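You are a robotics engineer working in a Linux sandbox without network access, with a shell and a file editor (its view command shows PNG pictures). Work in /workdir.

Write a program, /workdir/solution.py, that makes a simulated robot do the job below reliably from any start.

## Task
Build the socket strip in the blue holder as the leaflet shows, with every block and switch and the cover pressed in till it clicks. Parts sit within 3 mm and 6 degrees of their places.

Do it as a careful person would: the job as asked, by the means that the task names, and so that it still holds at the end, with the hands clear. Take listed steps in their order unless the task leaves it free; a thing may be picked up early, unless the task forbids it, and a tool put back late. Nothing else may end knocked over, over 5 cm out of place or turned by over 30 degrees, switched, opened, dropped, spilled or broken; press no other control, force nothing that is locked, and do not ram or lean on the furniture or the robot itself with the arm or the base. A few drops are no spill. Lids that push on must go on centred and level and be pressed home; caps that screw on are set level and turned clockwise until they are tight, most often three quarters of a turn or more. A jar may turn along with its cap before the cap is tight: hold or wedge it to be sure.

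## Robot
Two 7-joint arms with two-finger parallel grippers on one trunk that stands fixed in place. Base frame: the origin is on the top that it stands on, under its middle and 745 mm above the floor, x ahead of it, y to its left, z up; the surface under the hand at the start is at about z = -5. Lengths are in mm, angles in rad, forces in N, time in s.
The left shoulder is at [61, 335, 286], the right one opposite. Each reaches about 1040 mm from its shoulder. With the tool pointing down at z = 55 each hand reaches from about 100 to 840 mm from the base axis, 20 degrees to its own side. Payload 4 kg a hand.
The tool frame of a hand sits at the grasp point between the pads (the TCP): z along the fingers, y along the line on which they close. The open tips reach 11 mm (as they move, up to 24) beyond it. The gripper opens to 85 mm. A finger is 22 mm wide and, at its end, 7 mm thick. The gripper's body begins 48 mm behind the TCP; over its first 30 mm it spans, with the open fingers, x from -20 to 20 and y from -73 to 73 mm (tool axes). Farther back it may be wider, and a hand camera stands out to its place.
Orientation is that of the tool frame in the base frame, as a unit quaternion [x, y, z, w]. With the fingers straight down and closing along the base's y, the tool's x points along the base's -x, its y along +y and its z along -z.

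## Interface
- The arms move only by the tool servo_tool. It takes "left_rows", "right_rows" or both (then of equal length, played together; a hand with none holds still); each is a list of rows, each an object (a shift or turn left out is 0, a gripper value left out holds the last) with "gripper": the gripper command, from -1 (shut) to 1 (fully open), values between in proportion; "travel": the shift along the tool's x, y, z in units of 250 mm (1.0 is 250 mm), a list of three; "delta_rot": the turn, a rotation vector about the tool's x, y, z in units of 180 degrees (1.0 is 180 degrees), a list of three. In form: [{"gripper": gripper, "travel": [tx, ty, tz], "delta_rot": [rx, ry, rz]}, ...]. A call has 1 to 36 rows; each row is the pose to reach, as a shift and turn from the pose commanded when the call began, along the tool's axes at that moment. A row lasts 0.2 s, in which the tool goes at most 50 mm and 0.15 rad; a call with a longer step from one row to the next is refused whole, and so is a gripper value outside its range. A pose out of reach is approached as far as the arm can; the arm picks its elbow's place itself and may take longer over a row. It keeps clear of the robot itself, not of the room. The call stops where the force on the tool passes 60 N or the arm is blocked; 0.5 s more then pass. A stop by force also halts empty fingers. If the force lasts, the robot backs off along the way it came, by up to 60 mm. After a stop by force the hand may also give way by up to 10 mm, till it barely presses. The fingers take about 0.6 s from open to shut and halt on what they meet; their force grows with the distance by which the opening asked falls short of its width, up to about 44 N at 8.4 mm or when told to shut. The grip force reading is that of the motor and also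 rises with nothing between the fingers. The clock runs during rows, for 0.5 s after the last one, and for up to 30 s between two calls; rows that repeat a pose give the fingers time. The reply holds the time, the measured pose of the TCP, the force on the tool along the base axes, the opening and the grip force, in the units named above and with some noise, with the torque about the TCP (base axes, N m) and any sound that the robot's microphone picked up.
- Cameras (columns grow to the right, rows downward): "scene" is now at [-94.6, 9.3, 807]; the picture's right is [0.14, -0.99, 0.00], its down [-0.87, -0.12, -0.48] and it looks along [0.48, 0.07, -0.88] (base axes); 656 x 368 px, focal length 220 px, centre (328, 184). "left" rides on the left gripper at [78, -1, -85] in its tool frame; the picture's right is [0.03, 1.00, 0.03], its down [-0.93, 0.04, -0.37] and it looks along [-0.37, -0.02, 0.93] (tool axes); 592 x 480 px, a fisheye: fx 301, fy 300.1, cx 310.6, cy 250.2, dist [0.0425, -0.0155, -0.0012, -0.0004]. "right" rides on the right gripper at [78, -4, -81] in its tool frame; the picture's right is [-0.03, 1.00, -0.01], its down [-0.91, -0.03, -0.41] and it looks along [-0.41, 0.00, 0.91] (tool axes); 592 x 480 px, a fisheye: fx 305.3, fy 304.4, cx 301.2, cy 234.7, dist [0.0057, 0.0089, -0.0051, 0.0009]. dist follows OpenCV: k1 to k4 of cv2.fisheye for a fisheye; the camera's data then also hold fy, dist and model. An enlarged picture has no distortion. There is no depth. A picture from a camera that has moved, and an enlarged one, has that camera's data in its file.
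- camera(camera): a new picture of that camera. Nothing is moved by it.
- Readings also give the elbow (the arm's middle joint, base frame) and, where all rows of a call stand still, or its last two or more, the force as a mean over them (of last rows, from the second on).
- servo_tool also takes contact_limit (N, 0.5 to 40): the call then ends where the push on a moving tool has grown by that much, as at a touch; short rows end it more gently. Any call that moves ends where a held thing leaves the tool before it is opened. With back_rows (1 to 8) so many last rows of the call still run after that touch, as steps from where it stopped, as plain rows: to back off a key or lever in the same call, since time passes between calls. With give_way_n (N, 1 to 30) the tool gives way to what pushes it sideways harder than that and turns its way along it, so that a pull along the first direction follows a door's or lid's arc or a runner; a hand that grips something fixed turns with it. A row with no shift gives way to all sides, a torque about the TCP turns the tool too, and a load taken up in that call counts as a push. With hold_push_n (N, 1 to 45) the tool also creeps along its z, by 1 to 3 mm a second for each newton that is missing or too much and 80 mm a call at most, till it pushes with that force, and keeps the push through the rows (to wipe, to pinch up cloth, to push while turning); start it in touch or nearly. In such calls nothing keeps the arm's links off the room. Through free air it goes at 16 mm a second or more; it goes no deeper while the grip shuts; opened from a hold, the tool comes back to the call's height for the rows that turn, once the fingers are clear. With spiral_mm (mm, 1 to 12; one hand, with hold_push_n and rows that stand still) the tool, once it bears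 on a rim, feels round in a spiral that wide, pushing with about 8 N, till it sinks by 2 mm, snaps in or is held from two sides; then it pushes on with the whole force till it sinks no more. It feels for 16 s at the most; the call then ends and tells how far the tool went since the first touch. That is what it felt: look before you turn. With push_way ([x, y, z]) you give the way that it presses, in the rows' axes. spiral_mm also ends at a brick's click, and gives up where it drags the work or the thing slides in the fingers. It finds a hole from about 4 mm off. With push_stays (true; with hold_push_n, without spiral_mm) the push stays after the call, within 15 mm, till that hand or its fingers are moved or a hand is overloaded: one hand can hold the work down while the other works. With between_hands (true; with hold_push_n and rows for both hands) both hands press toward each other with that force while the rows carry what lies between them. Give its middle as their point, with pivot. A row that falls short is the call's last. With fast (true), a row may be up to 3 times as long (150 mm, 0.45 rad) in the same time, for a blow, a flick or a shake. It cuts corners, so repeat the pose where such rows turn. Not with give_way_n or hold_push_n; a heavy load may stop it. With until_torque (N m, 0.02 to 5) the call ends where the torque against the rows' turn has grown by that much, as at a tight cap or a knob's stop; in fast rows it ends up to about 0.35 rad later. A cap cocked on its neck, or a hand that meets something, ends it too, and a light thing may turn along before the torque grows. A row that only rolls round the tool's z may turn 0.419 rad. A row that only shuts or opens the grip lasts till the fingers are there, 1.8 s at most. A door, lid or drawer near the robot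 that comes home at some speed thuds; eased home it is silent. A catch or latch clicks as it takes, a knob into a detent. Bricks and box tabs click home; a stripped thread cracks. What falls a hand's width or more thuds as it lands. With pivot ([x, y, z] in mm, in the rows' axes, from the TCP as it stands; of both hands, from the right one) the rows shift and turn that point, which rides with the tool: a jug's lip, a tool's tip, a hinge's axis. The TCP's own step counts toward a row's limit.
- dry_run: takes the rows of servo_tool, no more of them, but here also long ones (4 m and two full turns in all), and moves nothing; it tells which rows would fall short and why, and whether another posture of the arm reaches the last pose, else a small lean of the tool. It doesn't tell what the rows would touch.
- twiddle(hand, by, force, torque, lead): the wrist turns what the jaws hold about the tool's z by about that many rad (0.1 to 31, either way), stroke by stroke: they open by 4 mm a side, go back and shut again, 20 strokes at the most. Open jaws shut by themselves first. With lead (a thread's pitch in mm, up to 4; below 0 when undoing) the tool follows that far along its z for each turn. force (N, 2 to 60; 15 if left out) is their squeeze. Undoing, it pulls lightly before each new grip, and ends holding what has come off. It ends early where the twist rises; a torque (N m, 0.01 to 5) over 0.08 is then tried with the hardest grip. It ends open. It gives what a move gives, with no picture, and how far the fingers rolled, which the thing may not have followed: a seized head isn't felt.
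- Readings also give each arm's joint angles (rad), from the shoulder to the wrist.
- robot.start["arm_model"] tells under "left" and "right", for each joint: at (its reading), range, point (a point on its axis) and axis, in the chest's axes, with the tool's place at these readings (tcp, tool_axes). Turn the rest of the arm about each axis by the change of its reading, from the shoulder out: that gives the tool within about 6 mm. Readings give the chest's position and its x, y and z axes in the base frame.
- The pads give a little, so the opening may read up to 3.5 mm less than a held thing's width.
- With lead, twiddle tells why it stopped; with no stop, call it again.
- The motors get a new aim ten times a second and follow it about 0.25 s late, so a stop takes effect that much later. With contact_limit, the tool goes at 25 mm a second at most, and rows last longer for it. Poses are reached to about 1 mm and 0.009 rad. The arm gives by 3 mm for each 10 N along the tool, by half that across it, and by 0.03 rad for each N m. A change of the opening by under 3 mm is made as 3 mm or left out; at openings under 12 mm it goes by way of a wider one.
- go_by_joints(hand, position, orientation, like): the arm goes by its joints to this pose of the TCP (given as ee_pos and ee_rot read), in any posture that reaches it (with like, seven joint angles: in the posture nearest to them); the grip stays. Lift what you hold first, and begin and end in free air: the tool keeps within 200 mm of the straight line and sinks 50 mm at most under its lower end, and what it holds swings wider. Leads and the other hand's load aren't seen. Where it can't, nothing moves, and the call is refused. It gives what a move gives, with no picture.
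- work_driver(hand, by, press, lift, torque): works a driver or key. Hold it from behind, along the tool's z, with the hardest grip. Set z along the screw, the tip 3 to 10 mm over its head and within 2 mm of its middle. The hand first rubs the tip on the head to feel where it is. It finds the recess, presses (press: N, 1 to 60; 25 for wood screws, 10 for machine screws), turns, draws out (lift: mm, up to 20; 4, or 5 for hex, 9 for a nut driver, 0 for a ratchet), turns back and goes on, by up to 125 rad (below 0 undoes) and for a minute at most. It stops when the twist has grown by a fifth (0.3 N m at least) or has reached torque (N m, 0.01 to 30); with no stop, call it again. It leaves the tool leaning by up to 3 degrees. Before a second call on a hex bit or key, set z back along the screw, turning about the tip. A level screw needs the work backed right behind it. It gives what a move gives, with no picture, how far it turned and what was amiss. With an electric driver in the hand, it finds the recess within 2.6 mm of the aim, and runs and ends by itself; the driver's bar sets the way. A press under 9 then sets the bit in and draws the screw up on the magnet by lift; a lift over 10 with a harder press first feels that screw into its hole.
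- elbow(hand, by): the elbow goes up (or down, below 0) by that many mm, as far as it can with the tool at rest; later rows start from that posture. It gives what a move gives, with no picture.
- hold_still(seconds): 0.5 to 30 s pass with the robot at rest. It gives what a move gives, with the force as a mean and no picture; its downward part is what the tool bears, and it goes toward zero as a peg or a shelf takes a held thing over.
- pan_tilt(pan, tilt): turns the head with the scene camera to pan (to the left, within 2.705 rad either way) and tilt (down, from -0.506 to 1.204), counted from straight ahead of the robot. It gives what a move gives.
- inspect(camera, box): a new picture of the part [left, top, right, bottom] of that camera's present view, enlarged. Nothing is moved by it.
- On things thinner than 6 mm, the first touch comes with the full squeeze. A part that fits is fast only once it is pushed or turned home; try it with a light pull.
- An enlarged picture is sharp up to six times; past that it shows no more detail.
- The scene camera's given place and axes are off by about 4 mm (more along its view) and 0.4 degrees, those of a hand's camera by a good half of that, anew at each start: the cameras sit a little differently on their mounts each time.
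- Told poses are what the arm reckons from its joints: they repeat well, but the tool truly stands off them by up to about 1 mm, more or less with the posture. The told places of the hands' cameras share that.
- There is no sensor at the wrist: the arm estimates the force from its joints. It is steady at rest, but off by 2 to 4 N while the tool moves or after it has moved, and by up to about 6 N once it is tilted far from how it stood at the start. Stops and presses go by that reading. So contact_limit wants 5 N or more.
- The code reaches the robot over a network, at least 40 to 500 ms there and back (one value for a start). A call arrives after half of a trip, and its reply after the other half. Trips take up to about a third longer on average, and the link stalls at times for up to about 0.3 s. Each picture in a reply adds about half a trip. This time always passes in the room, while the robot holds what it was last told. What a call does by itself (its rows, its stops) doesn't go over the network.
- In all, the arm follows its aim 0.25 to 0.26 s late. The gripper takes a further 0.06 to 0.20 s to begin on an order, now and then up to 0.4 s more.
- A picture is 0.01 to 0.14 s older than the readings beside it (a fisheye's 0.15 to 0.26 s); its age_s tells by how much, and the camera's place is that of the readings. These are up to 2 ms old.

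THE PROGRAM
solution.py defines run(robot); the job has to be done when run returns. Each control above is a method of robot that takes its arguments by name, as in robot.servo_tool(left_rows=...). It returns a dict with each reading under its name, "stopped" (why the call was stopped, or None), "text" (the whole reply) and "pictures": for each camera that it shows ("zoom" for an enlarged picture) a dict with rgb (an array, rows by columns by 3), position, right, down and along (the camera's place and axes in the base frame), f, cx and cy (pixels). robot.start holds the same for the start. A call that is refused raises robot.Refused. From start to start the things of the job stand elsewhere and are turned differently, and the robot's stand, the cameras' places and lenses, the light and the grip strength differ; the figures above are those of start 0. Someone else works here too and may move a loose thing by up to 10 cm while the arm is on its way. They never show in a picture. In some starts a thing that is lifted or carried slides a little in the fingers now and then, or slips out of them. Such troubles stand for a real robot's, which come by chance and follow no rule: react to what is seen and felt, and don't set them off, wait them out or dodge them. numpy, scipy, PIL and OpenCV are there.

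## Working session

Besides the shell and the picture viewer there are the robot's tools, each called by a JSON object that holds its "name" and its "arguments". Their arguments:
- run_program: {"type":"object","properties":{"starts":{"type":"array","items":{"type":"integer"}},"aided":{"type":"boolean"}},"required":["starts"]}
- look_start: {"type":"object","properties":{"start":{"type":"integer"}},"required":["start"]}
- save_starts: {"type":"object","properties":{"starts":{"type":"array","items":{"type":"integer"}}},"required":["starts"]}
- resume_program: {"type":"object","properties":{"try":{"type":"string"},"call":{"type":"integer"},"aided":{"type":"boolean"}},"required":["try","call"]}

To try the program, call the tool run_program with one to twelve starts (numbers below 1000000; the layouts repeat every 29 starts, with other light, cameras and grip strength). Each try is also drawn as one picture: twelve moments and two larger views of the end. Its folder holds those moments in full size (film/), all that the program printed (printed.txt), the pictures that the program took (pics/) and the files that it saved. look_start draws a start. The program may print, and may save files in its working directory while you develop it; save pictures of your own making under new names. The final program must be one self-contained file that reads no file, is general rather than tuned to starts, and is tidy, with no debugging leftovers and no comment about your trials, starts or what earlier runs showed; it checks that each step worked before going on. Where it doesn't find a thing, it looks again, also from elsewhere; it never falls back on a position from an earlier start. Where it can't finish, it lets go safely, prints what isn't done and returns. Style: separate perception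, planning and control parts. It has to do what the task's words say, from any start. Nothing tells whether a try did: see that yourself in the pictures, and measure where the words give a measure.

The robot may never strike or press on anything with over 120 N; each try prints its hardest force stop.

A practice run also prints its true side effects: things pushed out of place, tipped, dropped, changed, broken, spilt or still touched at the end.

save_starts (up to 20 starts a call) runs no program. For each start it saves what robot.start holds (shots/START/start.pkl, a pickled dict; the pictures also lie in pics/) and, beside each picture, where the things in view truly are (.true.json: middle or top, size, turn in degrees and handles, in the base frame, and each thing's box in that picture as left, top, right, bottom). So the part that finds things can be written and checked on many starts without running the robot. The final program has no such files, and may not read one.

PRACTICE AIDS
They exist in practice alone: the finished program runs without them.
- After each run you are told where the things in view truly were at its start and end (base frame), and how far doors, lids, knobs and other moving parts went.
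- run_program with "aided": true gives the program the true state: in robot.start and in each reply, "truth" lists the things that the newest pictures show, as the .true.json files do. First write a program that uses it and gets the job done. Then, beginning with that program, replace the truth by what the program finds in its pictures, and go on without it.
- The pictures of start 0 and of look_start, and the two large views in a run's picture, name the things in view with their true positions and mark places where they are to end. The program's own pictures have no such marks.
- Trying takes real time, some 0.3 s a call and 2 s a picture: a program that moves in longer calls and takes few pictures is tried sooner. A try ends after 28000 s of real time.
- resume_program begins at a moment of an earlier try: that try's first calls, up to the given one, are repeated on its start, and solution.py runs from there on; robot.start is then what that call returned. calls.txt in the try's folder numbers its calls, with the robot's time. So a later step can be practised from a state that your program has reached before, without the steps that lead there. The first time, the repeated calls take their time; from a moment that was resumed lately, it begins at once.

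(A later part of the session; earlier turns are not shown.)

```bash
cd /workdir && cat src/60_arm.py; cat src/38_clutter.py
```

```text
# ======================================================================
# Control: one arm
# ======================================================================

TOUCH_FORCE, MOST_HELD_PUSH = 10.0, 45.0
NUDGE, LIGHT_PRESS, FAIR_PRESS, PRESS_IN_GRIP, FIRM_PRESS = 12, 16, 24, 38, 52
PRESS_STAGES = (8, 12, 16, 20, 24, 28, 33, 39, 45, 52)
GIVE_PER_NEWTON, MOST_GIVE = 0.3, 45.0


class Setback(Exception):
    """A step did not work out."""


class Arm:
    """Moves one arm and keeps track of its commanded pose (aim) and of its readings."""

    def __init__(self, robot, side):
        self.robot, self.side, self.chain = robot, side, Chain(side)
        self.clicked = self.calibrated = False
        self.note(robot.start)
        self.aim = self.tool
        self.optics = robot.camera(camera=side)["pictures"][side]
        self.mount = self.told_mount = self.tool.inverse() @ Lens.told_pose(self.optics)

    def note(self, reply):
        position, rotation, joints, opening = (
            reply[f"{self.side}_{name}"] for name in ("ee_pos", "ee_rot", "joint angles", "width"))
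        self.tool = Pose(position, Rotation.from_quat(rotation).as_matrix())
        self.q, self.opening = np.array(joints) * self.chain.signs, np.clip(opening, 0, FULL_OPENING + 0.5)
        self.force = reply[f"{self.side}_wrist_force"]  #dbg
        self.clicked |= any(sound in str(reply.get("heard")) for sound in ("snap", "click"))

    def play(self, poses, **options):
        """Runs one row to each pose."""
        for first in range(0, len(poses), 36):
            batch = poses[first:first + 36]
            steps = [self.aim.inverse() @ pose for pose in batch]
            rows = [{"travel": (step.p / 250).tolist(), "delta_rot": (rotvec_of(step.R) / np.pi).tolist()}
                    for step in steps]
            reply = self.robot.servo_tool(**{f"{self.side}_rows": rows}, **options)
            self.conclude(reply, batch[-1])

    def conclude(self, reply, aim):
        self.note(reply)
        self.aim = aim
        if reply["stopped"] or "out of reach" in reply["text"]:
            self.aim = self.tool
            raise Setback(f"the {self.side} arm fell short: {reply['stopped'] or 'out of reach'}")

    def move(self, *poses, pace=18.0, **options):
        """Goes in straight lines through these poses, pace mm a row."""
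        rows = []
        for a, b in zip((self.aim, *poses), poses):
            distance, angle = a.gap(b)
            steps = int(max(distance / pace, angle / 0.08)) + 1
            rows += [a.towards(b, (k + 1) / steps) for k in range(steps)]
        self.play(rows, **options)

    def feel(self, pose):
        """Goes to a pose slowly; a touch on the way is a setback."""
        self.move(pose, pace=5.0, contact_limit=TOUCH_FORCE)

    def settle(self):
        """Takes out what the arm misses its aim by."""
        pose = self.aim
        for _ in range(3):
            if np.greater(self.tool.gap(pose), (0.5, 0.004)).any():
                self.aim = pose.towards(self.tool, 0.8)
                self.play([pose, pose])

    def push(self, most):
        """Presses straight down, harder and harder up to a force or till it clicks, and tells how low the tool got.

        The arm bends aside under load, which would wedge a block, so each stage takes that out; the last one rocks."""
        self.clicked, spot = False, self.aim(FINGERTIPS)
        with suppress(Setback):
            for force in PRESS_STAGES:
                if self.clicked or force > most:
                    break
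                aim = self.aim.moved((spot - self.tool(FINGERTIPS)) * (0.8, 0.8, 0))
                if force > MOST_HELD_PUSH:
                    aim = aim.raised((MOST_HELD_PUSH - force) * GIVE_PER_NEWTON)
                    self.play([aim] * 3 + [aim.moved(way(3 * EX)) for way in yaws(30)] + [aim] * 2)
                else:
                    self.play([aim] * 5, hold_push_n=force, push_way=(-aim.R[2]).tolist())
                log('push', force, self.tool.p, self.force, self.clicked, np.degrees(self.tool.gap(self.aim)[1]))  #dbg
        self.aim = lowest = self.tool
        with suppress(Setback):
            self.move(lowest.raised(MOST_GIVE), pace=8.0)
        self.aim = self.tool
        return lowest

    def grope(self, force):
        """Feels round with what the hand holds till that sinks into a hole, and then pushes it on."""
        with suppress(Setback):
            self.play([self.aim] * 2, hold_push_n=force, spiral_mm=4.5, push_way=(-self.aim.R[2]).tolist())
        self.aim = self.tool

    def ease(self):
        """Takes the load off what the hand holds, so that it does not jump when it is let go."""
        for _ in range(3):
            with suppress(Setback):
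                if self.tool.gap(self.aim)[0] > 0.6:
                    self.move(self.tool)

    def travel(self, q, splits=2):
        """Goes into a posture by the joints, in shorter stages where the robot refuses the whole way."""
        pose = self.chain.tool(q)
        try:
            self.conclude(self.robot.go_by_joints(hand=self.side, position=pose.p.tolist(),
                                                  orientation=Rotation.from_matrix(pose.R).as_quat().tolist(),
                                                  like=(q * self.chain.signs).tolist()), pose)
        except self.robot.Refused:
            log('refusal', self.side, self.q, q, self.tool.p, pose.p)  #dbg
            if not splits:
                return self.move(pose)
            self.travel((self.q + q) / 2, splits - 1)
            self.travel(q, splits - 1)

    def grip(self, opening):
        rows = [{"gripper": float(2 * min(opening, FULL_OPENING) / FULL_OPENING - 1)}]
        self.note(self.robot.servo_tool(**{f"{self.side}_rows": rows}))

    def is_empty(self):
        return self.opening < 0.9

    def holds(self, width):
        return not self.is_empty() and width - 3.5 < self.opening < width + 1.5

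    def picture(self, box):
        self.note(self.robot.hold_still(seconds=0.5))
        picture = self.robot.inspect(camera=self.side, box=[int(edge) for edge in box])["pictures"]["zoom"]
        self.tool = Lens.told_pose(picture) @ self.told_mount.inverse()
        fingers = [finger.grown(0.7).placed(self.tool) for finger in finger_boxes(self.opening)]
        return View(picture, self.side, self.tool, self.mount).block([*fingers, *self.chain.stand(self.q), *MAST])

    def look(self, spots, radius):
        """An enlarged view round each of the spots that the camera takes in."""
        lens, views = Lens(self.optics, self.tool @ self.mount), []
        for spot in spots:
            if lens.within(lens.project(spot), 10):
                half = np.clip(lens.f[0] * radius / np.linalg.norm(spot - lens.camera.p), 50, 150)
                middle = np.clip(lens.project(spot), half, lens.size - half)
                views.append(self.picture([*(middle - half), *(middle + half)]))
        return views

    def calibrate(self):
        """Corrects the camera's place on the hand by its view of the open fingers."""
        self.grip(FULL_OPENING)
        pixels = Lens(self.optics, self.mount).project(pad_edges(FULL_OPENING).points * [1.5, 1.15, 1.3])
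        error, share = camera_error(self.picture([*pixels.min(0) - 5, *pixels.max(0) + 5]), self.opening)
        log('cal', self.side, error, share)  #dbg
        if share > 0.5:
            self.mount, self.calibrated = self.mount.nudged(error), True


class Clutter:
    """The room taken by things that are not part of the kit. Till it is mapped, that is all the low air."""

    STEP, LOW, TALL = 6.0, 150.0, 275.0

    def __init__(self):
        self.gaps = self.origin = self.spots = None

    def distance(self, points):
        if self.gaps is None:
            return points[:, 2] - self.TALL
        return map_coordinates(self.gaps, (points - self.origin).T / self.STEP, order=1, cval=999.0)

    def map(self, views, known, table_z):
        """Takes as clutter what stands where the views should show either the table or a known box.

        Wide areas without table are tall things if they are pale, and else the room beyond its edge."""
        places = table_places(self.STEP, table_z, TABLE_LOW - 120, TABLE_HIGH + 60)
        heights = np.arange(0, self.TALL + 100, self.STEP)
        solid = np.tile(heights < self.TALL, (*places.shape[:2], 1))
        witnesses, unexplained = np.zeros(solid.shape, np.uint8), np.zeros_like(solid)
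        table = np.any([box.distance(places) < 30 for box in known], 0)
        views = [view.behind(known) for view in views]
        for view in views:
            for layer, height in zip(np.moveaxis(solid, 2, 0), heights):
                cells = places[layer] + height * EZ
                layer[layer] = ~view.shows(cells) | (view.read(view.bare, 0, cells) == 0)
            view.block(box.grown(7) for box in known)
            table |= view.shows(places) & (view.read(view.expanse(), 0, places) > 0)
        for view, (k, height) in product(views, enumerate(heights[heights < self.LOW])):
            cells = places[solid[..., k]] + height * EZ
            witnesses[solid[..., k], k] += view.shows(cells)
            unexplained[solid[..., k], k] |= view.shows(view.camera.p + 10 * (cells - view.camera.p))
        wide = cv2.morphologyEx(np.uint8(~table), cv2.MORPH_OPEN, disc(9))
        pale = cv2.blur(sum(paint_cover(views, list(PAINTS).index(paint), places) for paint in ("grey", "white")), (9, 9))
        tall = cv2.dilate(cv2.erode(wide * (pale > 0.4), disc(4)), disc(10))[..., None] > 0
        low = (witnesses > 1) & unexplained & (tall | (cv2.dilate(wide, disc(3))[..., None] == 0))
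        lumps, most = label(low, np.ones((3, 3, 3)), np.uint16)
        standing = lumps[:, :, 0][cv2.erode(np.uint8(low[:, :, 0] & (places[..., 0] > 0)), disc(1)) > 0]
        self.spots = places[::3, ::3][((cv2.dilate(wide, disc(12)) == 0) & (places[..., 0] > 20))[::3, ::3]]
        self.gaps, self.origin = self.gaps_round((solid & tall) | np.isin(range(most + 1), standing)[lumps]), places[0, 0]

    def gaps_round(self, taken):
        """For each cell its distance to the nearest taken one."""
        levels, squares = np.arange(taken.shape[2], dtype=np.float32), np.full(taken.shape, 1e4, np.float32)
        for level, layer in zip(levels, np.moveaxis(taken, 2, 0)):
            across = np.minimum(cv2.distanceTransform(np.uint8(~layer), cv2.DIST_L2, cv2.DIST_MASK_PRECISE), 100)
            np.minimum(squares, across[..., None] ** 2 + (levels - level) ** 2, out=squares)
        return (np.sqrt(squares, out=squares) - 0.5) * self.STEP
```

```bash
cd /workdir && cat src/70_build.py
```

```text
# ======================================================================
# Control: the job
# ======================================================================

SURVEY_BOX = (130, 30, 470, 330)
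MOST_SETBACKS, MOST_STEPS = 10, 40


class Builder:
    """Builds the strip part by part, and looks before and after each move."""

    def __init__(self, robot):
        self.bench = Bench()
        self.arms = {side: Arm(robot, side) for side in SIDES}
        self.planner = Planner(self.bench, self.arms)
        self.surveys, self.views = 0, []

    def build(self):
        for arm in self.arms.values():
            with suppress(Setback):
                arm.move(arm.aim.raised(max(0.0, Clutter.TALL + 70 - arm.aim.p[2])))
        self.persist(self.survey, lambda: self.bench.base.pose)
        self.persist(self.touch_base, lambda: self.bench.touched)
        self.persist(self.read_leaflet, lambda: self.bench.order)
        for part in self.bench.order:
            self.planner.shunned.clear()
            self.persist(partial(self.advance, part), lambda: part.seated)

    def persist(self, step, done):
        """Repeats a step till its goal is met, and gives up after too many setbacks."""
        setbacks = 0
        for _ in range(MOST_STEPS):
            try:
                step()
            except Setback as setback:
                log('SETBACK', setback)  #dbg
                setbacks += 1
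                if setbacks == MOST_SETBACKS:
                    raise setback
                self.raise_hands()
                self.bench.in_doubt = True
            if done():
                return
        raise Setback("no headway")

    def advance(self, part):
        """Does the next thing that a part needs on its way into the strip."""
        log('--', part)  #dbg
        if part.entered:
            self.press(part)
        elif self.bench.in_doubt or not part.pose:
            self.survey()
            self.search(part)
        elif part.hides_its_top():
            self.examine(part)
        else:
            self.carry(part)

    def withdraw(self):
        self.raise_hands()
        for side in SIDES * 2:
            with suppress(Setback):
                self.park(self.arms[side])

    # Getting about

    def raise_hands(self):
        for arm in self.arms.values():
            with suppress(Setback):
                self.rise(arm)

    def rise(self, arm):
        above = lifted(arm.aim, self.bench.table_z)
        if above.gap(arm.aim)[0] > 1:
            arm.move(above)

    def steer(self, arm, q, load=None):
        way = self.planner.space(arm.side, other_q=self.planner.other(arm.side).q).way(arm.q, q, arm.opening, load)
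        try:
            if way is None:
                raise Setback(f"no free way for the {arm.side} arm")
            for stop in way:
                arm.travel(stop)
        except Setback:
            self.planner.shun(arm.side, q)
            raise

    def park(self, arm):
        if not self.planner.is_waiting(arm):
            self.steer(arm, self.planner.waiting[arm.side])

    def go(self, side, q, load=None):
        """Brings an arm into a posture once the other has made room, and returns it."""
        try:
            self.park(self.planner.other(side))
        except Setback:
            self.park(self.arms[side])
            self.park(self.planner.other(side))
        self.steer(self.arms[side], q, load)
        return self.arms[side]

    # Looking

    def survey(self):
        """Looks over the whole table, each time from other places, and finds what is on it."""
        self.views, shift = [], turn(EZ * 2.4 * self.surveys)[:2, 0] * (60 if self.surveys else 0)
        self.surveys += 1
        for side, stations in STATIONS.items():
            for q in (self.planner.station(side, eye + shift, target, yaw) for eye, target, yaw in stations):
                with suppress(Setback):
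                    if q is not None:
                        arm, other = self.go(side, q), self.planner.other(side)
                        if not arm.calibrated:
                            arm.calibrate()
                        self.views.append(arm.picture(SURVEY_BOX).block(other.chain.solids(other.q)))
        keep('survey', self.views, self.bench)  #dbg
        self.take_stock()

    def take_stock(self):
        if not self.bench.take_stock(self.views):
            raise Setback("the holder, the rack or the leaflet is not in sight")
        for view in self.views:
            self.arms[view.side].mount = view.tool.inverse() @ view.camera
        log('bench', round(self.bench.scale * 100, 2), self.bench.table_z, [(str(t), t.pose and t.pose.p.round(1).tolist()) for t in self.bench.kit])  #dbg

    def touch_base(self):
        """Feels the true height of the base, and corrects the survey by it."""
        base = self.bench.base
        self.bench.level(self.bear_on(base, base.pose, 12, LIGHT_PRESS)[0] + PAD_GIVE)
        self.take_stock()

    def look_from(self, point, sights, radius):
        """Views of a point from one of some offsets."""
        outlook = self.planner.outlook(point, sights)
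        if not outlook:
            return []
        arm = self.go(*outlook)
        self.planner.shun(*outlook)
        arm.grip(FULL_OPENING)
        return arm.look([point], radius)

    def search(self, part):
        """Follows the leads to a lost part with close looks, and also notes what it has knocked aside."""
        while not part.pose:
            if not part.leads:
                raise Setback(f"the {part} is nowhere to be seen")
            spot, views = np.array([*part.leads.pop(0), self.bench.table_z + 20]), []
            for way in yaws(90):
                with suppress(Setback):
                    views += self.look_from(spot, sights_round(way(EX + EY), (0, 25, -25), (60, 72), (280, 340)), SEARCH_RADIUS)
            keep('drop', views, (str(part), spot, self.bench))  #dbg
            near = [other for other in self.bench.parts if np.linalg.norm(other.last_pose.p - spot) < SEARCH_RADIUS]
            for thing in dict.fromkeys([part, *near]):
                if len(views) > 1 and not thing.pose:
                    self.bench.find_stray(thing, views, spot)
            if part.pose:
                self.bench.map_clutter(self.views)

    def read_leaflet(self):
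        leaflet = self.bench.leaflet.pose
        sights = sights_round(leaflet.R[:, 2], (0, 25, -25), (45, 30), (300, 380))
        for view in self.look_from(leaflet(np.mean(LEAFLET_SWITCH_SPOTS, 0)), sights, 75):
            keep('leaflet', [view], leaflet)  #dbg
            colours = read_leaflet(view, leaflet)
            if colours:
                return self.bench.assign_seats(colours)
        raise Setback("the leaflet cannot be read")

    def examine(self, part):
        """Looks at the ends of a lying block till it has seen the top."""
        views = []
        for end in (part.pose.R[:, 2], -part.pose.R[:, 2]):
            if not part.examined:
                views += self.look_from(part.pose.p, sights_round(end, (25, -25, 45, -45), (45, 35), (230, 300)), 40)
                if views:
                    self.confirm(part, views)
        part.examined = True

    def confirm(self, part, views):
        if not self.bench.confirm(part, views):
            raise Setback(f"the {part} is not where it was")

    def sight_base(self, arm, part, leave, hold):
        """Measures the base from above a seat, past the held part, and returns the seat's pose."""
        seat = self.bench.base.pose.inverse() @ leave.pose
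        if part is self.bench.cover:
            arm.move(self.planner.aside(leave))
        views = arm.look(leave.pose(part.shape.spots()), 60)
        if not self.bench.confirm_base(views, [box.placed(arm.tool @ hold.inverse()) for box in part.shape.solids]):
            raise Setback("the base is not where it was")
        return self.bench.base.pose @ seat

    def check_hold(self, arm, part, grasp):
        """The tool's pose in the frame of the part as that now sits in the fingers."""
        pose = arm.tool @ grasp.hold.inverse()
        hold = arm.holds(grasp.width) and fit_hold(arm.look(pose(part.shape.spots()), 34), part.shape, grasp.hold)
        if not hold:
            raise Setback(f"the {part} has slipped")
        return hold

    # Handling

    def carry(self, part):
        """Takes a part and leaves it in its seat, or on the table in a pose that is nearer to that."""
        route = self.planner.route(part, tight=False) or self.planner.route(part, tight=True)
        if not route:
            raise Setback(f"no way to bring the {part} to its seat")
        take, leave = route[:2]
        grasp, arm = take.grasp, self.go(take.grasp.side, take.q)
        arm.grip(max(grasp.opening, 45))
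        self.confirm(part, arm.look(part.pose(part.shape.spots()), 40))
        if np.greater(part.pose.gap(take.pose), (6, 0.15)).any():
            return
        tool, load = part.pose @ grasp.hold, grasp.hold.local(part.shape.body.surface(12))
        self.pick(arm, part, take, tool)
        origin, part.pose = part.pose, None
        try:
            self.rise(arm)
            self.go(arm.side, leave.q, load)
            hold = self.check_hold(arm, part, grasp)
            (self.insert if leave.into_seat else self.set_down)(arm, part, leave, hold)
        except Setback:
            self.planner.shun(arm.side, leave.q)
            last_pose = arm.tool @ grasp.hold.inverse()
            if self.put_back(arm, take, tool, load):
                part.pose = origin
            else:
                part.lose(last_pose)
            raise
        part.stray = False
        arm.grip(grasp.opening)
        self.rise(arm)

    def pick(self, arm, part, take, tool):
        arm.grip(take.grasp.opening)
        try:
            self.lower(arm, tool)
            if take.grasp.tight:
                arm.move(tool.raised(-2))
            arm.grip(0)
            log('grip', take.grasp.width, arm.opening)  #dbg
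            if not arm.holds(take.grasp.width):
                raise Setback(f"the fingers missed the {part}")
        except Setback:
            self.planner.shun(arm.side, take.q)
            part.lose(part.pose)
            arm.grip(take.grasp.opening)
            raise

    def lower(self, arm, tool):
        arm.move(overhead(tool, self.bench.table_z), poised(tool))
        arm.feel(tool)
        arm.settle()

    def set_down(self, arm, part, leave, hold):
        tool = leave.pose @ hold
        height = self.planner.lowest(leave.grasp, tool, np.arange(0, 5, 0.5))
        if height is None:
            raise Setback(f"no room to set the {part} down")
        self.lower(arm, tool.raised(height + 3))
        arm.move(tool.raised(height - 0.5), pace=2.0)
        part.pose = leave.pose

    def insert(self, arm, part, leave, hold):
        """Lowers a part into the mouth of its seat, and pushes a slender one home if the fingers have room."""
        tool = self.sight_base(arm, part, leave, hold) @ hold
        rim = entry_height(part, self.bench.scale)
        lowest = self.planner.lowest(leave.grasp, tool, np.arange(0, rim - 2.2, 0.5))
        if lowest is None:
            raise Setback(f"no room to put the {part} in")
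        height = max(lowest, rim - ENTRY_DEPTHS.get(part.kind, 7.0))
        inside = tool.p[2] + (height + 1.2 if part.shape.long else rim - 0.2 * (rim - height))
        self.lower(arm, tool.raised(rim + 3))
        arm.clicked = False
        arm.move(tool.raised(height), pace=2.0)
        log('insert', rim, height, arm.tool.p - tool.p)  #dbg
        all_the_way = part.shape.slender and lowest == 0
        if all_the_way or arm.tool.p[2] > inside:
            arm.grope(PRESS_IN_GRIP if all_the_way else NUDGE)
            log('groped', arm.tool.p - tool.p, arm.clicked)  #dbg
        if not arm.clicked and arm.tool.p[2] > inside:
            raise Setback(f"the {part} does not go in")
        arm.ease()
        part.entered, part.seated = True, arm.clicked and arm.tool.p[2] < tool.p[2] + 3
        part.pose = self.bench.base.pose @ part.seat if part.seated else arm.tool @ hold.inverse()

    def put_back(self, arm, take, tool, load):
        """Returns what is still in the fingers to where it was taken, else lets go low; tells whether it is back."""
        back = False
        arm.grip(0)
        with suppress(Setback):
            self.rise(arm)
            if not arm.is_empty():
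                self.steer(arm, take.q, load)
                self.lower(arm, tool)
                back = True
        with suppress(Setback):
            if not arm.is_empty() and arm.tool.p[2] > tool.p[2] + CLOSING_IN:
                arm.feel(arm.aim.raised(self.bench.table_z + 12 - arm.aim(FINGERTIPS)[2]))
        arm.grip(max(take.grasp.opening, arm.opening + 6))
        return back

    def bear_on(self, thing, pose, height, force):
        """Presses on a thing with the fingertips from a height above its pose.

        Tells how far above that pose the thing then stood, and whether it clicked."""
        plan = self.planner.press(thing, pose)
        if not plan:
            raise Setback(f"no way to press on the {thing}")
        arm, tool = self.go(plan.grasp.side, plan.q), pose @ plan.grasp.hold
        self.planner.shun(arm.side, plan.q)
        arm.grip(plan.grasp.width)
        self.lower(arm, tool.raised(height))
        proud = arm.push(force).p[2] - tool.p[2]
        log('proud', proud, 'from', tool.p)  #dbg
        self.rise(arm)
        return proud, arm.clicked

    def press(self, part):
        """Presses a part home, harder and harder till it clicks; a rail only has to lie on the floor of its slot."""
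        seat, rim = self.bench.base.pose @ part.seat, entry_height(part, self.bench.scale)
        for tries_left in (2, 1, 0):
            force = FAIR_PRESS if part in self.bench.rails and tries_left == 2 else FIRM_PRESS
            proud, clicked = self.bear_on(part, seat, rim + 1, force)
            if proud < -4:
                break
            if proud < 2 + clicked and (clicked or not tries_left or part is not self.bench.cover):
                part.pose, part.seated = seat, True
                return
        part.lose(seat)
        raise Setback(f"the {part} does not go home")


def run(robot):
    robot = Spy(robot)  #dbg
    builder = Builder(robot)
    robot.builder = builder  #dbg
    try:
        builder.build()
    except (Setback, robot.Refused) as trouble:
        print(f"Stopped: {trouble}.")
    builder.withdraw()
    missing = [str(part) for part in builder.bench.parts if not part.seated]
    print(f"Not done: {', '.join(missing)}." if missing else "The socket strip is built.")
```

```bash
cd /workdir && cat src/35_search.py src/40_bench.py
```

```text
# ======================================================================
# Perception: finding things
# ======================================================================

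TABLE_LOW, TABLE_HIGH = np.array([-40, -620]), np.array([680, 780])
NOMINAL_TABLE_Z = -5.0
LEAST_LIKENESS, GOOD_LIKENESS = 0.42, 0.5


def table_places(step, z, low=TABLE_LOW, high=TABLE_HIGH):
    return grid(np.arange(low[0], high[0], step), np.arange(low[1], high[1], step), [z])[:, :, 0]


def yaws(step, span=360, rest=Pose()):
    """A pose turned about the vertical in steps of some degrees."""
    return [rest.turned(EZ * angle) for angle in np.radians(np.arange(-span / 2, span / 2, step))]


def sharpest(views, point, count):
    showing = [view for view in views if view.shows(point[None], 15 * view.density(point))[0]]
    return sorted(showing, key=lambda view: -view.density(point))[:count]


def paint_cover(views, paint, places):
    """For each place the share of a paint (given by its number) in the views that show the place."""
    seen = np.array([view.shows(places) for view in views])
    shares = np.array([view.read(view.paints, paint, places) for view in views])
    return ((shares * seen).sum(0) / (seen.sum(0) + 0.5)).astype(np.float32)


def paint_peaks(views, shape, z, count):
    """The few poses at the height z in which the paints on top of a long, flat thing fit best."""
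    step, margin = 4.0, 60
    places = table_places(step, z)
    covers = {paint: np.pad(cv2.GaussianBlur(paint_cover(views, paint, places + EZ * shape.dabs[0, 2]), (0, 0), 0.6),
                            margin) for paint in set(shape.dabs[:, 6])}
    (rows, columns), peaks = places.shape[:2], []
    for rest in yaws(2):
        corners = np.round(rest(shape.dabs[:, :3])[:, :2] / step).astype(int) + margin
        score = sum(covers[paint][i:i + rows, j:j + columns] for (i, j), paint in zip(corners, shape.dabs[:, 6]))
        for _ in range(count):
            i, j = np.unravel_index(score.argmax(), score.shape)
            peaks.append((score[i, j], rest.moved(places[i, j])))
            score[max(i - 4, 0):i + 5, max(j - 4, 0):j + 5] = 0
    chosen = []
    for _, pose in sorted(peaks, key=lambda peak: -peak[0]):
        if len(chosen) < count and all(np.greater(pose.gap(other), (16, 0.2)).any() for other in chosen):
            chosen.append(pose)
    return chosen


class Template:
    """Some edges and the dabs of a shape in each of several rests (poses over the origin)."""

    def __init__(self, shape, rests):
        edges = shape.edges[::len(shape.edges) // 120 + 1]
        self.count = len(rests)
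        self.edges = Edges.join(edges.placed(rest) for rest in rests)
        self.dabs = np.concatenate([np.hstack([rest(shape.dabs[:, :3]), shape.dabs[:, 3:6] @ rest.R.T, shape.dabs[:, 6:]])
                                    for rest in rests])

    def scores(self, views, places, slack):
        """How well each rest fits the views at each of some places that lie close together."""
        middle, sums, counts = places.mean(0), np.zeros((2, self.count, len(places))), np.zeros((2, self.count, 1))
        for view in views:
            eye, maps = view.camera.p - middle, view.evidence(slack * view.f[0] / view.camera.p[2])
            angles = np.round(heading(view.trace(self.edges, Pose(middle))[1].T) * DIRECTIONS / np.pi) % DIRECTIONS
            cues = [(self.edges.points, self.edges.facing(eye), len(PAINTS) + angles),
                    (self.dabs[:, :3], self.dabs[:, 3:6] @ unit(eye) > 0.25, self.dabs[:, 6])]
            for k, (points, facing, channels) in enumerate(cues):
                shown = facing & view.shows(points + middle, 15)
                owners = np.repeat(np.eye(self.count, dtype=np.float32), len(shown) // self.count, 1)[:, shown]
                sums[k] += owners @ view.sweep(maps, channels[shown], points[shown], places)
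                counts[k] += owners.sum(1, keepdims=True)
        return (sums / (counts + [[[40]], [[2]]])).mean(0)


def rough_poses(views, shape, rests, places, slack):
    """For each patch of the places the best placement of a shape, the best first."""
    template, found = Template(shape, rests), []
    while len(places):
        close = np.abs(places - places[0] - 30 * EX).max(1) < 36
        patch, places = places[close], places[~close]
        scores = template.scores(sharpest(views, patch.mean(0), 4), patch, slack)
        rest, place = np.unravel_index(scores.argmax(), scores.shape)
        found.append((scores.max(), rests[rest].moved(patch[place])))
    return [pose for _, pose in sorted(found, key=lambda entry: -entry[0])]


def fit_level(views, shape, pose, reaches, rise=0.0):
    """Refines the pose of a thing that rests on a level top."""
    shift, swivel = 2 * reaches[0], 2 * reaches[0] / np.linalg.norm(shape.half)

    def posed(x):
        return pose.turned(EZ * x[3]).moved(x[:3])

    x, share = fit_edges(views, lambda i, x: (shape.edges_in(views[i], posed(x)), posed(x)),
                         lambda i, x, points: posed(x)(points), (shift, shift, rise, swivel), reaches)
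    return posed(x), share


def fit_free(views, shape, pose, reaches):
    """Refines the pose of a thing that may lie at any angle."""
    radii = np.sqrt(shape.half @ shape.half - shape.half ** 2)
    return fit_pose(views, shape, pose, reaches[0] / np.array([1, 1, 1, *radii]), reaches)[0]


def outline_match(views, shape, pose, reach=0.6):
    """From 0 to 1, how many of the edges that a shape should show in a pose are there."""
    seen = [(view, shape.edges_in(view, pose)) for view in views]
    hits = [match_edges(view, edges, pose, reach)[2] for view, edges in seen if len(edges)]
    return np.concatenate([np.zeros(len(shape.edges) // 20), *hits]).mean()


def paint_match(views, shape, pose):
    """The paints of the dabs that a shape should show in a pose, and how much of each is there."""
    seen = [(view, shape.dabs_in(view, pose)) for view in views]
    return np.hstack([np.zeros((2, 0))] + [(dabs[:, 6], view.read(view.paints, dabs[:, 6], pose(dabs[:, :3])))
                                           for view, dabs in seen])


def likeness(views, shape, pose):
    """From 0 to 1, how well both the outline and the colours in the views agree with a pose."""
    return outline_match(views, shape, pose) * (0.2 + 0.8 * np.mean([0.5, *paint_match(views, shape, pose)[1]]))


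def best_fit(views, shape, poses, reaches):
    """The likeness and pose of the best among some rough poses, after each is refined."""
    fits = [(-1.0, None)]
    for pose in poses:
        chosen = sharpest(views, pose.p, 5)
        pose = fit_level(chosen, shape, pose, reaches)[0]
        fits.append((likeness(chosen, shape, pose), pose))
    return max(fits, key=lambda fit: fit[0])


def find_flat(views, shape, z, count=6):
    """Likeness and pose of a long, flat thing whose origin is at the height z."""
    return best_fit(views, shape, paint_peaks(views, shape, z, count), (8, 6, 4, 3, 2, 1.5))


def rough_base(views):
    """Likeness, pose and scale of the base in its blue holder."""
    return max(((*find_flat(views, base_shape().at_scale(scale), NOMINAL_TABLE_Z - TABLE_Z * scale, 2), scale)
                for scale in (0.9, 0.94, 0.98, 1.02, 1.06, 1.1)), key=lambda fit: fit[0])


def find_leaflet(views, base, table_z):
    """Likeness and pose of the leaflet that stands behind the base."""
    shape, rests = leaflet_shape(), yaws(3, 72, Pose().turned(EY * (LEAFLET_LEAN - QUARTER)))
    places = table_places(9, table_z, base.p + (120, -400, 0), base.p + (450, 400, 0)).reshape(-1, 3)
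    return best_fit(views, shape, rough_poses(views, shape, rests, places, 6)[:6], (12, 8, 5, 3, 2))


def block_rests(shape):
    """Every way in which a block can rest on the table at the origin, in steps of 15 degrees."""
    faces = [(Pose(), 180), (Pose().turned(EY * QUARTER), 360), (Pose().turned(EX * QUARTER), 360)]
    if shape.half[0] == shape.half[1]:
        faces.pop()
    return [rest for face, span in faces for rest in yaws(15, span, face.raised(np.abs(face.R[2]) @ shape.half))]


def bare_cover(views, places):
    """For each place on the table 1 where a view shows it bare, 0 where none does, a half where none shows it."""
    seen = np.array([view.shows(places) for view in views])
    bare = np.array([view.read(view.bare, 0, places) for view in views])
    return np.where(seen.any(0), (bare * seen).max(0), 0.5)


def standing_free(views, shape, pose):
    """The share of the table close round a block that is bare."""
    up = np.abs(pose.R[2]) > 0.7
    ring = shape.body.grown(np.where(up, -99, 7)).placed(pose).surface(5)
    ring = ring[shape.body.placed(pose).distance(ring) > 6]
    return bare_cover(views, ring - EZ * shape.half[up]).mean()


def island_map(views, places):
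    """Which of the places (4 mm apart) have something small on them, with bare table round it."""
    bare = bare_cover(views, places).astype(np.float32)
    rings = [disc(radius) - np.pad(disc(radius - 1), 1) for radius in (6, 7, 9)]
    free = np.max([cv2.filter2D(bare, -1, ring / ring.sum()) for ring in rings], 0)
    covered = np.max([(1 - view.read(view.bare, 0, places)) * view.shows(places) for view in views], 0)
    return (free > 0.6) & (cv2.blur(covered, (7, 7)) > 0.5)


def block_sightings(views, shape, paint, places, islands):
    """Likeness and pose for each of the places that may show a certain block."""
    cover = paint_cover(views, list(PAINTS).index(paint), places + EZ * 1.5 * shape.half.min())
    likely = places[islands & (cv2.dilate(cover, disc(5)) > 0.15)]
    fits = [best_fit(views, shape, [pose], (4, 3, 2, 1.5))
            for pose in rough_poses(views, shape, block_rests(shape), likely, 3)
            if standing_free(views, shape, pose) > 0.55]
    return [(score * standing_free(views, shape, pose), pose) for score, pose in fits]


def tumbles(shape, last):
    """Ways in which a fallen thing may lie, in groups that differ in their yaw; a long one keeps near its last heading."""
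    if shape.long:
        return [yaws(2, 24, Pose(R=turn(EZ * heading(last.R[:, 0])) @ turn(EY * pitch) @ turn(EX * roll)))
                for pitch, roll in product((0, 0.04, -0.04), np.radians(range(-90, 90, 15)))]
    ups = unit(np.tan(Box(Pose(), (2, 2, 2)).surface(1) * np.pi / 8) + 1e-6 * EX)
    return [yaws(15, rest=Pose(R=swing(up, EZ))) for up in ups[ups @ (1, 0.01, 0) > 0]]


def stray_sightings(views, shape, last, places):
    """The poses, best first, in which a fallen thing seems to lie with its middle at one of some places."""
    if not shape.long:
        places = places[sum(paint_cover(views, paint, places) for paint in set(shape.dabs[:, 6])) > 0.5]
    fits = []
    for rests in tumbles(shape, last):
        for pose in rough_poses(views, shape, rests, places, 3)[:4]:
            pose = fit_free(views, shape, pose, CLOSE_REACHES)
            score, (paints, shares) = likeness(views, shape, pose), paint_match(views, shape, pose)
            if score > GOOD_LIKENESS and all(np.mean([0.5, *shares[paints == paint]]) > 0.2 for paint in set(paints)):
                fits.append((score + 0.3 * mark_evidence(views, shape, pose, shape.marks), pose))
    log('strays', len(places), sorted([round(float(s[0]), 2) for s in fits])[::-1][:8])  #dbg
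    return [pose for _, pose in sorted(fits, key=lambda fit: -fit[0])]


def mark_evidence(views, shape, pose, marks):
    """Above 0 if those of the marks that should be seen in this pose are there, below 0 if they are missing."""
    seen = [(view, shape.edges_in(view, pose, marks)) for view in views]
    hits = np.concatenate([[]] + [match_edges(view, edges, pose, 0.5)[2] for view, edges in seen if len(edges)])
    return (hits - 0.3).sum() / (len(hits) + 10)


def sort_out_faces(views, shape, pose, trust):
    """The pose of a block after trying every way of laying it in the place where it was seen."""
    level, fits = pose.R[:, np.abs(pose.R[2]).argmin()], []
    foot = pose.p - EZ * (np.abs(pose.R[2]) @ shape.half)
    for tip, span in ((EX * 0, 180), (EX * np.pi, 180), (EY * QUARTER, 360), (EX * QUARTER, 360)):
        face = Pose(foot).turned(tip).turned(EZ * heading(level))
        for rest in yaws(90, span, face.raised(np.abs(face.R[2]) @ shape.half)):
            fit = fit_level(views, shape, rest, CLOSE_REACHES)[0]
            fit = min(fit, fit @ Pose(R=turn(EZ * np.pi)), key=lambda twin: twin.gap(pose)[1])
            score = likeness(views, shape, fit)
            merit = score + 0.5 * mark_evidence(views, shape, fit, shape.marks) + trust * (fit.gap(pose)[1] < 0.5)
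            fits.append((merit, score, fit))
    log('faces', sorted([(round(float(m), 2), round(float(s), 2), round(np.degrees(f.gap(pose)[1]))) for m, s, f in fits])[::-1][:3])  #dbg
    return max(fits, key=lambda fit: fit[0])[2]


def fit_hold(views, shape, hold):
    """The tool's pose in the frame of a held part, which may have slid between the pads, or None."""
    across, tool, fits = np.abs(hold.R[:, 1]), views[0].tool, []
    keep('hold', views, (shape, hold))  #dbg
    guesses = [(0.3, 0, 0, 0.1)] + [(2, shift, angle, 0.02 * (shift == angle))
                                    for shift, angle in product((0, 4, -4, 8, -8), (0, 0.2, -0.2))]
    for slack, shift, angle, bonus in guesses:
        spread = [*np.maximum(slack * (1 - across), 0.2), *(0.001 + across * slack / np.linalg.norm(shape.half))]
        start = tool @ Pose(EX * shift).turned(EY * angle * BLOCK_TOP / shape.half.max(), FINGERTIPS) @ hold.inverse()
        pose = fit_pose(views, shape, start, spread, CLOSE_REACHES[-2 if slack < 1 else 2:])[0]
        fits.append((outline_match(views, shape, pose, 0.3) + bonus, pose.inverse() @ tool))
    log('hold', [(round(float(s), 2), (h.inverse().p - hold.inverse().p).round(1).tolist(), round(float(np.degrees(rotvec_of(h.R.T @ hold.R)[1])), 1)) for s, h in [fits[0], max(fits[1:], key=lambda f: f[0])]])  #dbg
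    score, hold = max(fits, key=lambda fit: fit[0])
    return hold if score > LEAST_LIKENESS else None


# ======================================================================
# Perception: what is where on the bench
# ======================================================================

BUILD_ORDER = ("rail", "mains", "fuse", "breaker", "lamp", "outlet", "switch", "charger", "cover")
SEARCH_RADIUS = 100.0


class Thing:
    """Something on the bench; its pose is None while it is not known where it is.

    A part of the strip also has a seat, its pose in the base's frame, which it first enters and then is pressed into.
    A stray part has fallen, and may lie at any angle."""

    def __init__(self, kind, shape, colour=None):
        self.kind, self.shape, self.colour = kind, shape, colour
        self.seat, self.seated = None, False
        self.lose(Pose((*(TABLE_LOW + TABLE_HIGH) / 2, 0), turn(EZ * QUARTER)))

    def lose(self, last_pose):
        """Forgets how the thing lies; leads are the spots round which to search for it, the likeliest first."""
        self.pose, self.last_pose = None, last_pose
        self.examined = self.entered = self.stray = False
        spots = last_pose.p[:2] + 0.9 * SEARCH_RADIUS * np.array(sorted(product(range(-4, 5), repeat=2), key=np.linalg.norm))
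        self.leads = [spot for spot in spots if (spot > TABLE_LOW).all() and (spot < TABLE_HIGH).all()]

    def update(self, pose, seen):
        if seen:
            self.pose = pose
        elif self.pose:
            self.lose(self.pose)

    def __str__(self):
        return f"{self.colour} {self.kind}" if self.colour else self.kind

    def solids(self):
        return [box.placed(self.pose) for box in self.shape.solids] if self.pose else []

    def hides_its_top(self):
        """Whether this is a lying block of which it is not yet known which end is the top."""
        return not (self.examined or self.stray) and self.pose.R[2, 2] < 0.7

    def overlaps(self, other, pose):
        """Whether another thing in that pose would take the same room as this one."""
        core = other.shape.body.grown(-4).placed(pose)
        return any(min(box.distance(pose.p), core.distance(box.surface(4)).min()) < 0 for box in self.solids())


class Bench:
    """The table with the kit and whatever else stands on it."""

    def __init__(self):
        self.scale, self.table_z, self.clutter = 1.0, NOMINAL_TABLE_Z, Clutter()
        self.base, self.rack = Thing("base", base_shape()), Thing("rack", rack_shape())
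        self.leaflet, self.cover = Thing("leaflet", leaflet_shape()), Thing("cover", cover_shape())
        self.rails = [Thing("rail", rail_shape()) for _ in range(2)]
        self.blocks = [Thing(kind, block_shape(kind, None)) for kind in POCKETS if kind != "switch"]
        self.blocks += [Thing("switch", block_shape("switch", colour), colour) for colour in SWITCH_COLOURS]
        self.parts = [*self.rails, *self.blocks, self.cover]
        self.kit = [self.base, self.rack, *self.parts]
        self.order, self.in_doubt, self.touched = [], True, False

    def known(self):
        return [thing for thing in self.kit if thing.pose]

    def solids(self, but=()):
        return [box for thing in (self.leaflet, *self.kit) if thing not in but for box in thing.solids()]

    def assembly(self):
        """The shape of the base with what has been built into it."""
        return assembly_shape([(self.base.shape, Pose())] + [(part.shape, part.seat) for part in self.parts if part.seated])

    def rescale(self, scale):
        self.scale = scale
        for thing in self.kit:
            thing.shape = thing.shape.at_scale(scale)

    def assign_seats(self, colours):
        """Gives each part its seat and its turn, with the switches in this order."""
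        free, colours = list(self.parts), iter(colours)
        seats = [("rail", (0, y, FLOOR_Z + RAIL_HALF[2])) for y in (-SLOT_Y, SLOT_Y)]
        seats += [(kind, (x, 0, FLOOR_Z + BLOCK_TOP)) for kind, x in zip(POCKETS, pocket_middles())]
        seats += [("cover", (0, 0, LIP_Z + COVER_HALF[2]))]
        for kind, place in sorted(seats, key=lambda seat: BUILD_ORDER.index(seat[0])):
            name = f"{next(colours)} switch" if kind == "switch" else kind
            part = free.pop([str(part) for part in free].index(name))
            part.seat = Pose(np.multiply(place, self.scale))
            self.order.append(part)

    def take_stock(self, views):
        """Finds everything in the views of a survey; tells whether the fixtures are known."""
        if len(views) < 4 or not (self.base.pose or self.find_fixtures(views)):
            return False
        for view in views:
            view.block(self.leaflet.solids())
        self.find_parts(views)
        if not self.order:
            self.adjust(views, [thing for thing in self.known() if thing not in self.rails], (4, 3, 2, 1.5, 1))
            self.find_rails(views)
        self.map_clutter(views)
        self.in_doubt = False
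        return True

    def map_clutter(self, views):
        columns = [box for side in SIDES for box in Chain(side).column]
        self.clutter.map(views, [*self.solids(), *MAST, *columns], self.table_z)

    def find_fixtures(self, views):
        """Finds the base, the rack and the leaflet, and with them the kit's scale; tells whether it did."""
        score, base, scale = rough_base(views)
        self.rescale(scale)
        fits = [(score, base), find_flat(views, self.rack.shape, self.table_z + self.rack.shape.half[2]),
                find_leaflet(views, base, self.table_z)]
        if min(score for score, _ in fits) > LEAST_LIKENESS:
            self.base.pose, self.rack.pose, self.leaflet.pose = (pose for _, pose in fits)
            self.adjust(views, [self.base, self.rack], (8, 6, 4, 3, 2, 1.5))
        return self.base.pose is not None

    def adjust(self, views, things, reaches):
        """Fits the things, the kit's scale, the table's height and the tilt of each camera all together."""
        pairs = [(view, k) for view in views for k, thing in enumerate(things)
                 if len(thing.shape.edges_in(view, thing.pose)) > 20]
        spread = [0 if self.touched else 8, 0.03] + [0.005, 0.005, 0.001] * 2
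        spread += [value for thing in things for value in (8, 8, 8 / thing.shape.half.max())]

        def error(view, x):
            return np.r_[0, 0, 0, x[2:5] if view.side == "left" else x[5:8]]

        def posed(k, x):
            (*shift, yaw), pose = x[8:].reshape(-1, 3)[k], things[k].pose
            return pose.turned(EZ * yaw).moved([*shift, x[0] + x[1] * (pose.p[2] - self.table_z)])

        def model(i, x):
            view, k = pairs[i]
            return things[k].shape.edges_in(view, posed(k, x)), posed(k, x)

        def place(i, x, points):
            view, k = pairs[i]
            return as_seen(view.tool, error(view, x), posed(k, x)(points * (1 + x[1])))

        x, _ = fit_edges([view for view, _ in pairs], model, place, spread, reaches)
        for view in views:
            view.camera = view.tool.nudged(error(view, x)) @ view.tool.inverse() @ view.camera
        for k, thing in enumerate(things):
            thing.pose = posed(k, x)
        self.table_z += x[0]
        self.rescale(self.scale * (1 + x[1]))

    def level(self, rise):
        """Corrects all heights by what a touch has shown."""
        self.table_z, self.touched = self.table_z + rise, True
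        for thing in self.known():
            thing.pose = thing.pose.raised(rise)

    def find_parts(self, views):
        """Checks that the loose parts are where they were, and searches for the others."""
        for part in (*self.blocks, self.cover):
            if part.pose and not (part.entered or part.stray):
                score, pose = best_fit(views, part.shape, [part.pose], (4, 3, 2, 1.5))
                part.update(pose, score > GOOD_LIKENESS and pose.gap(part.pose)[0] < 5)
        places = table_places(4, self.table_z)
        islands, sightings = island_map(views, places), []
        lost = [part for part in self.blocks if not part.pose]
        for part in {str(part): part for part in lost}.values():
            fits = block_sightings(views, part.shape, part.colour or KEY_PAINTS[part.kind], places, islands)
            sightings += [(*fit, twin) for fit in fits for twin in lost if str(twin) == str(part)]
        if not self.cover.pose:
            sightings.append((*find_flat(views, self.cover.shape, self.table_z + self.cover.shape.half[2]), self.cover))
        for score, pose, part in sorted(sightings, key=lambda sighting: -sighting[0]):
            if score > LEAST_LIKENESS and not part.pose and not any(other.overlaps(part, pose) for other in self.kit):
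                part.pose = pose

    def find_rails(self, views):
        for rail, y in zip(self.rails, (RACK_SLOT_Y, -RACK_SLOT_Y)):
            slot = self.rack.pose @ Pose(np.array([0, y, RACK_RAIL_Z]) * self.scale)
            rail.update(slot, outline_match(sharpest(views, slot.p, 5), rail.shape, slot) > LEAST_LIKENESS)

    def find_stray(self, part, views, spot):
        """Searches close views round a spot for a part that may lie on or against other things."""
        solids, thinnest = self.solids(), part.shape.half.min()
        views = [view.behind(box.grown(-2) for box in solids) for view in views]
        heights = self.table_z + np.arange(2, 60, 5)
        places = grid(*[np.arange(v - SEARCH_RADIUS, v + SEARCH_RADIUS, 4) for v in spot[:2]], heights).reshape(-1, 3)
        gaps = np.min([places[:, 2] - self.table_z, *(box.distance(places) for box in solids)], 0)
        places = places[(gaps > max(-2, thinnest - 12)) & (gaps < thinnest + 16)]
        for pose in stray_sightings(views, part.shape, part.last_pose, places):
            log('stray', part, len(views), pose.p, pose.R[2], self.has_room(part, pose))  #dbg
            if self.has_room(part, pose):
                part.pose, part.stray = pose, True
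                part.entered = self.has_entered(part)
                return

    def has_room(self, part, pose):
        """Whether a part could lie in a pose without being inside the table or another thing."""
        if part.shape.body.placed(pose).corners()[:, 2].min() < self.table_z - 4:
            return False
        if part.shape.long:
            return all(pose.gap(other.pose)[0] > part.shape.half.min() for other in self.known())
        sunk = min(box.distance(pose.p) for box in self.solids()) < -2
        return not sunk and not any(other.overlaps(part, pose) for other in (*self.blocks, *self.rails, self.rack))

    def has_entered(self, part):
        """Whether a part stands upright with its whole foot in its seat."""
        offset = (self.base.pose @ part.seat).inverse() @ part.pose
        foot = np.sort(self.base.pose.local(part.shape.body.placed(part.pose).corners())[:, 2])[:4]
        askew = min(abs(offset.R[0, 0]), offset.R[2, 2]) < np.cos(0.2)
        return not askew and np.abs(offset.p[:2]).max() < 4 and foot.max() < RIM_Z * self.scale

    def confirm(self, part, views):
        """Refines the pose of a part from close views; tells whether it is still there."""
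        views, pose = [view.behind(self.solids(but=[part])) for view in views], part.pose
        keep('confirm', views, (str(part), pose, self.scale, part.entered, self.rack.pose))  #dbg
        if part.stray:
            pose = fit_free(views, part.shape, pose, CLOSE_REACHES[2:])
        elif part in self.blocks:
            pose = sort_out_faces(views, part.shape, pose, 0.2 if part.examined else 0.0)
            top = part.shape.marks[part.shape.marks.points[:, 2] > 3]
            part.examined |= mark_evidence(views, part.shape, pose, top) > 0.2
        else:
            pose = fit_level(views, part.shape, pose, CLOSE_REACHES[2 * (part in self.rails):])[0]
        score = outline_match(views, part.shape, pose)
        log('confirm', part, len(views), score, pose.p - part.pose.p, np.degrees(pose.gap(part.pose)[1]), part.examined, 'at', pose.p)  #dbg
        part.update(pose, score > LEAST_LIKENESS)
        return bool(part.pose)

    def confirm_base(self, views, blockers):
        """Refines the pose of the base from close views; tells whether they show it."""
        views, shape = [view.behind(blockers) for view in views], self.assembly()
        keep('base', views, (shape, self.base.pose))  #dbg
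        pose, share = fit_pose(views, shape, self.base.pose, (2, 2, 0, 0, 0, 0.003), CLOSE_REACHES[1:])
        log('base', len(views), share, pose.p - self.base.pose.p, np.degrees(heading(pose.R[:, 0])), 'at', pose.p)  #dbg
        if share > 0.25:
            self.base.pose = pose
        return share > 0.25


def read_leaflet(view, leaflet):
    """The order of the switches' colours in the leaflet's view from above, or None if it is unclear."""
    channels = np.array([list(PAINTS).index(colour) for colour in SWITCH_COLOURS])
    shifts, patch = grid((-4, 0, 4), range(-12, 13), [0]).reshape(-1, 3), grid((-2, 0, 2), (-1, 1), [0]).reshape(-1, 3)
    points = leaflet(shifts[:, None, None] + np.array(LEAFLET_SWITCH_SPOTS)[:, None] + patch)
    shares = np.array([view.read(view.paints, channel, points).mean(-1) for channel in channels])
    scores = {order: shares[order, :, range(4)].mean(0).max() for order in permutations(range(4))}
    best, second = sorted(scores, key=scores.get, reverse=True)[:2]
    log('leaflet',best,scores[best],scores[second])  #dbg
    return [SWITCH_COLOURS[k] for k in best] if scores[best] > max(0.5, scores[second] + 0.15) else None
```

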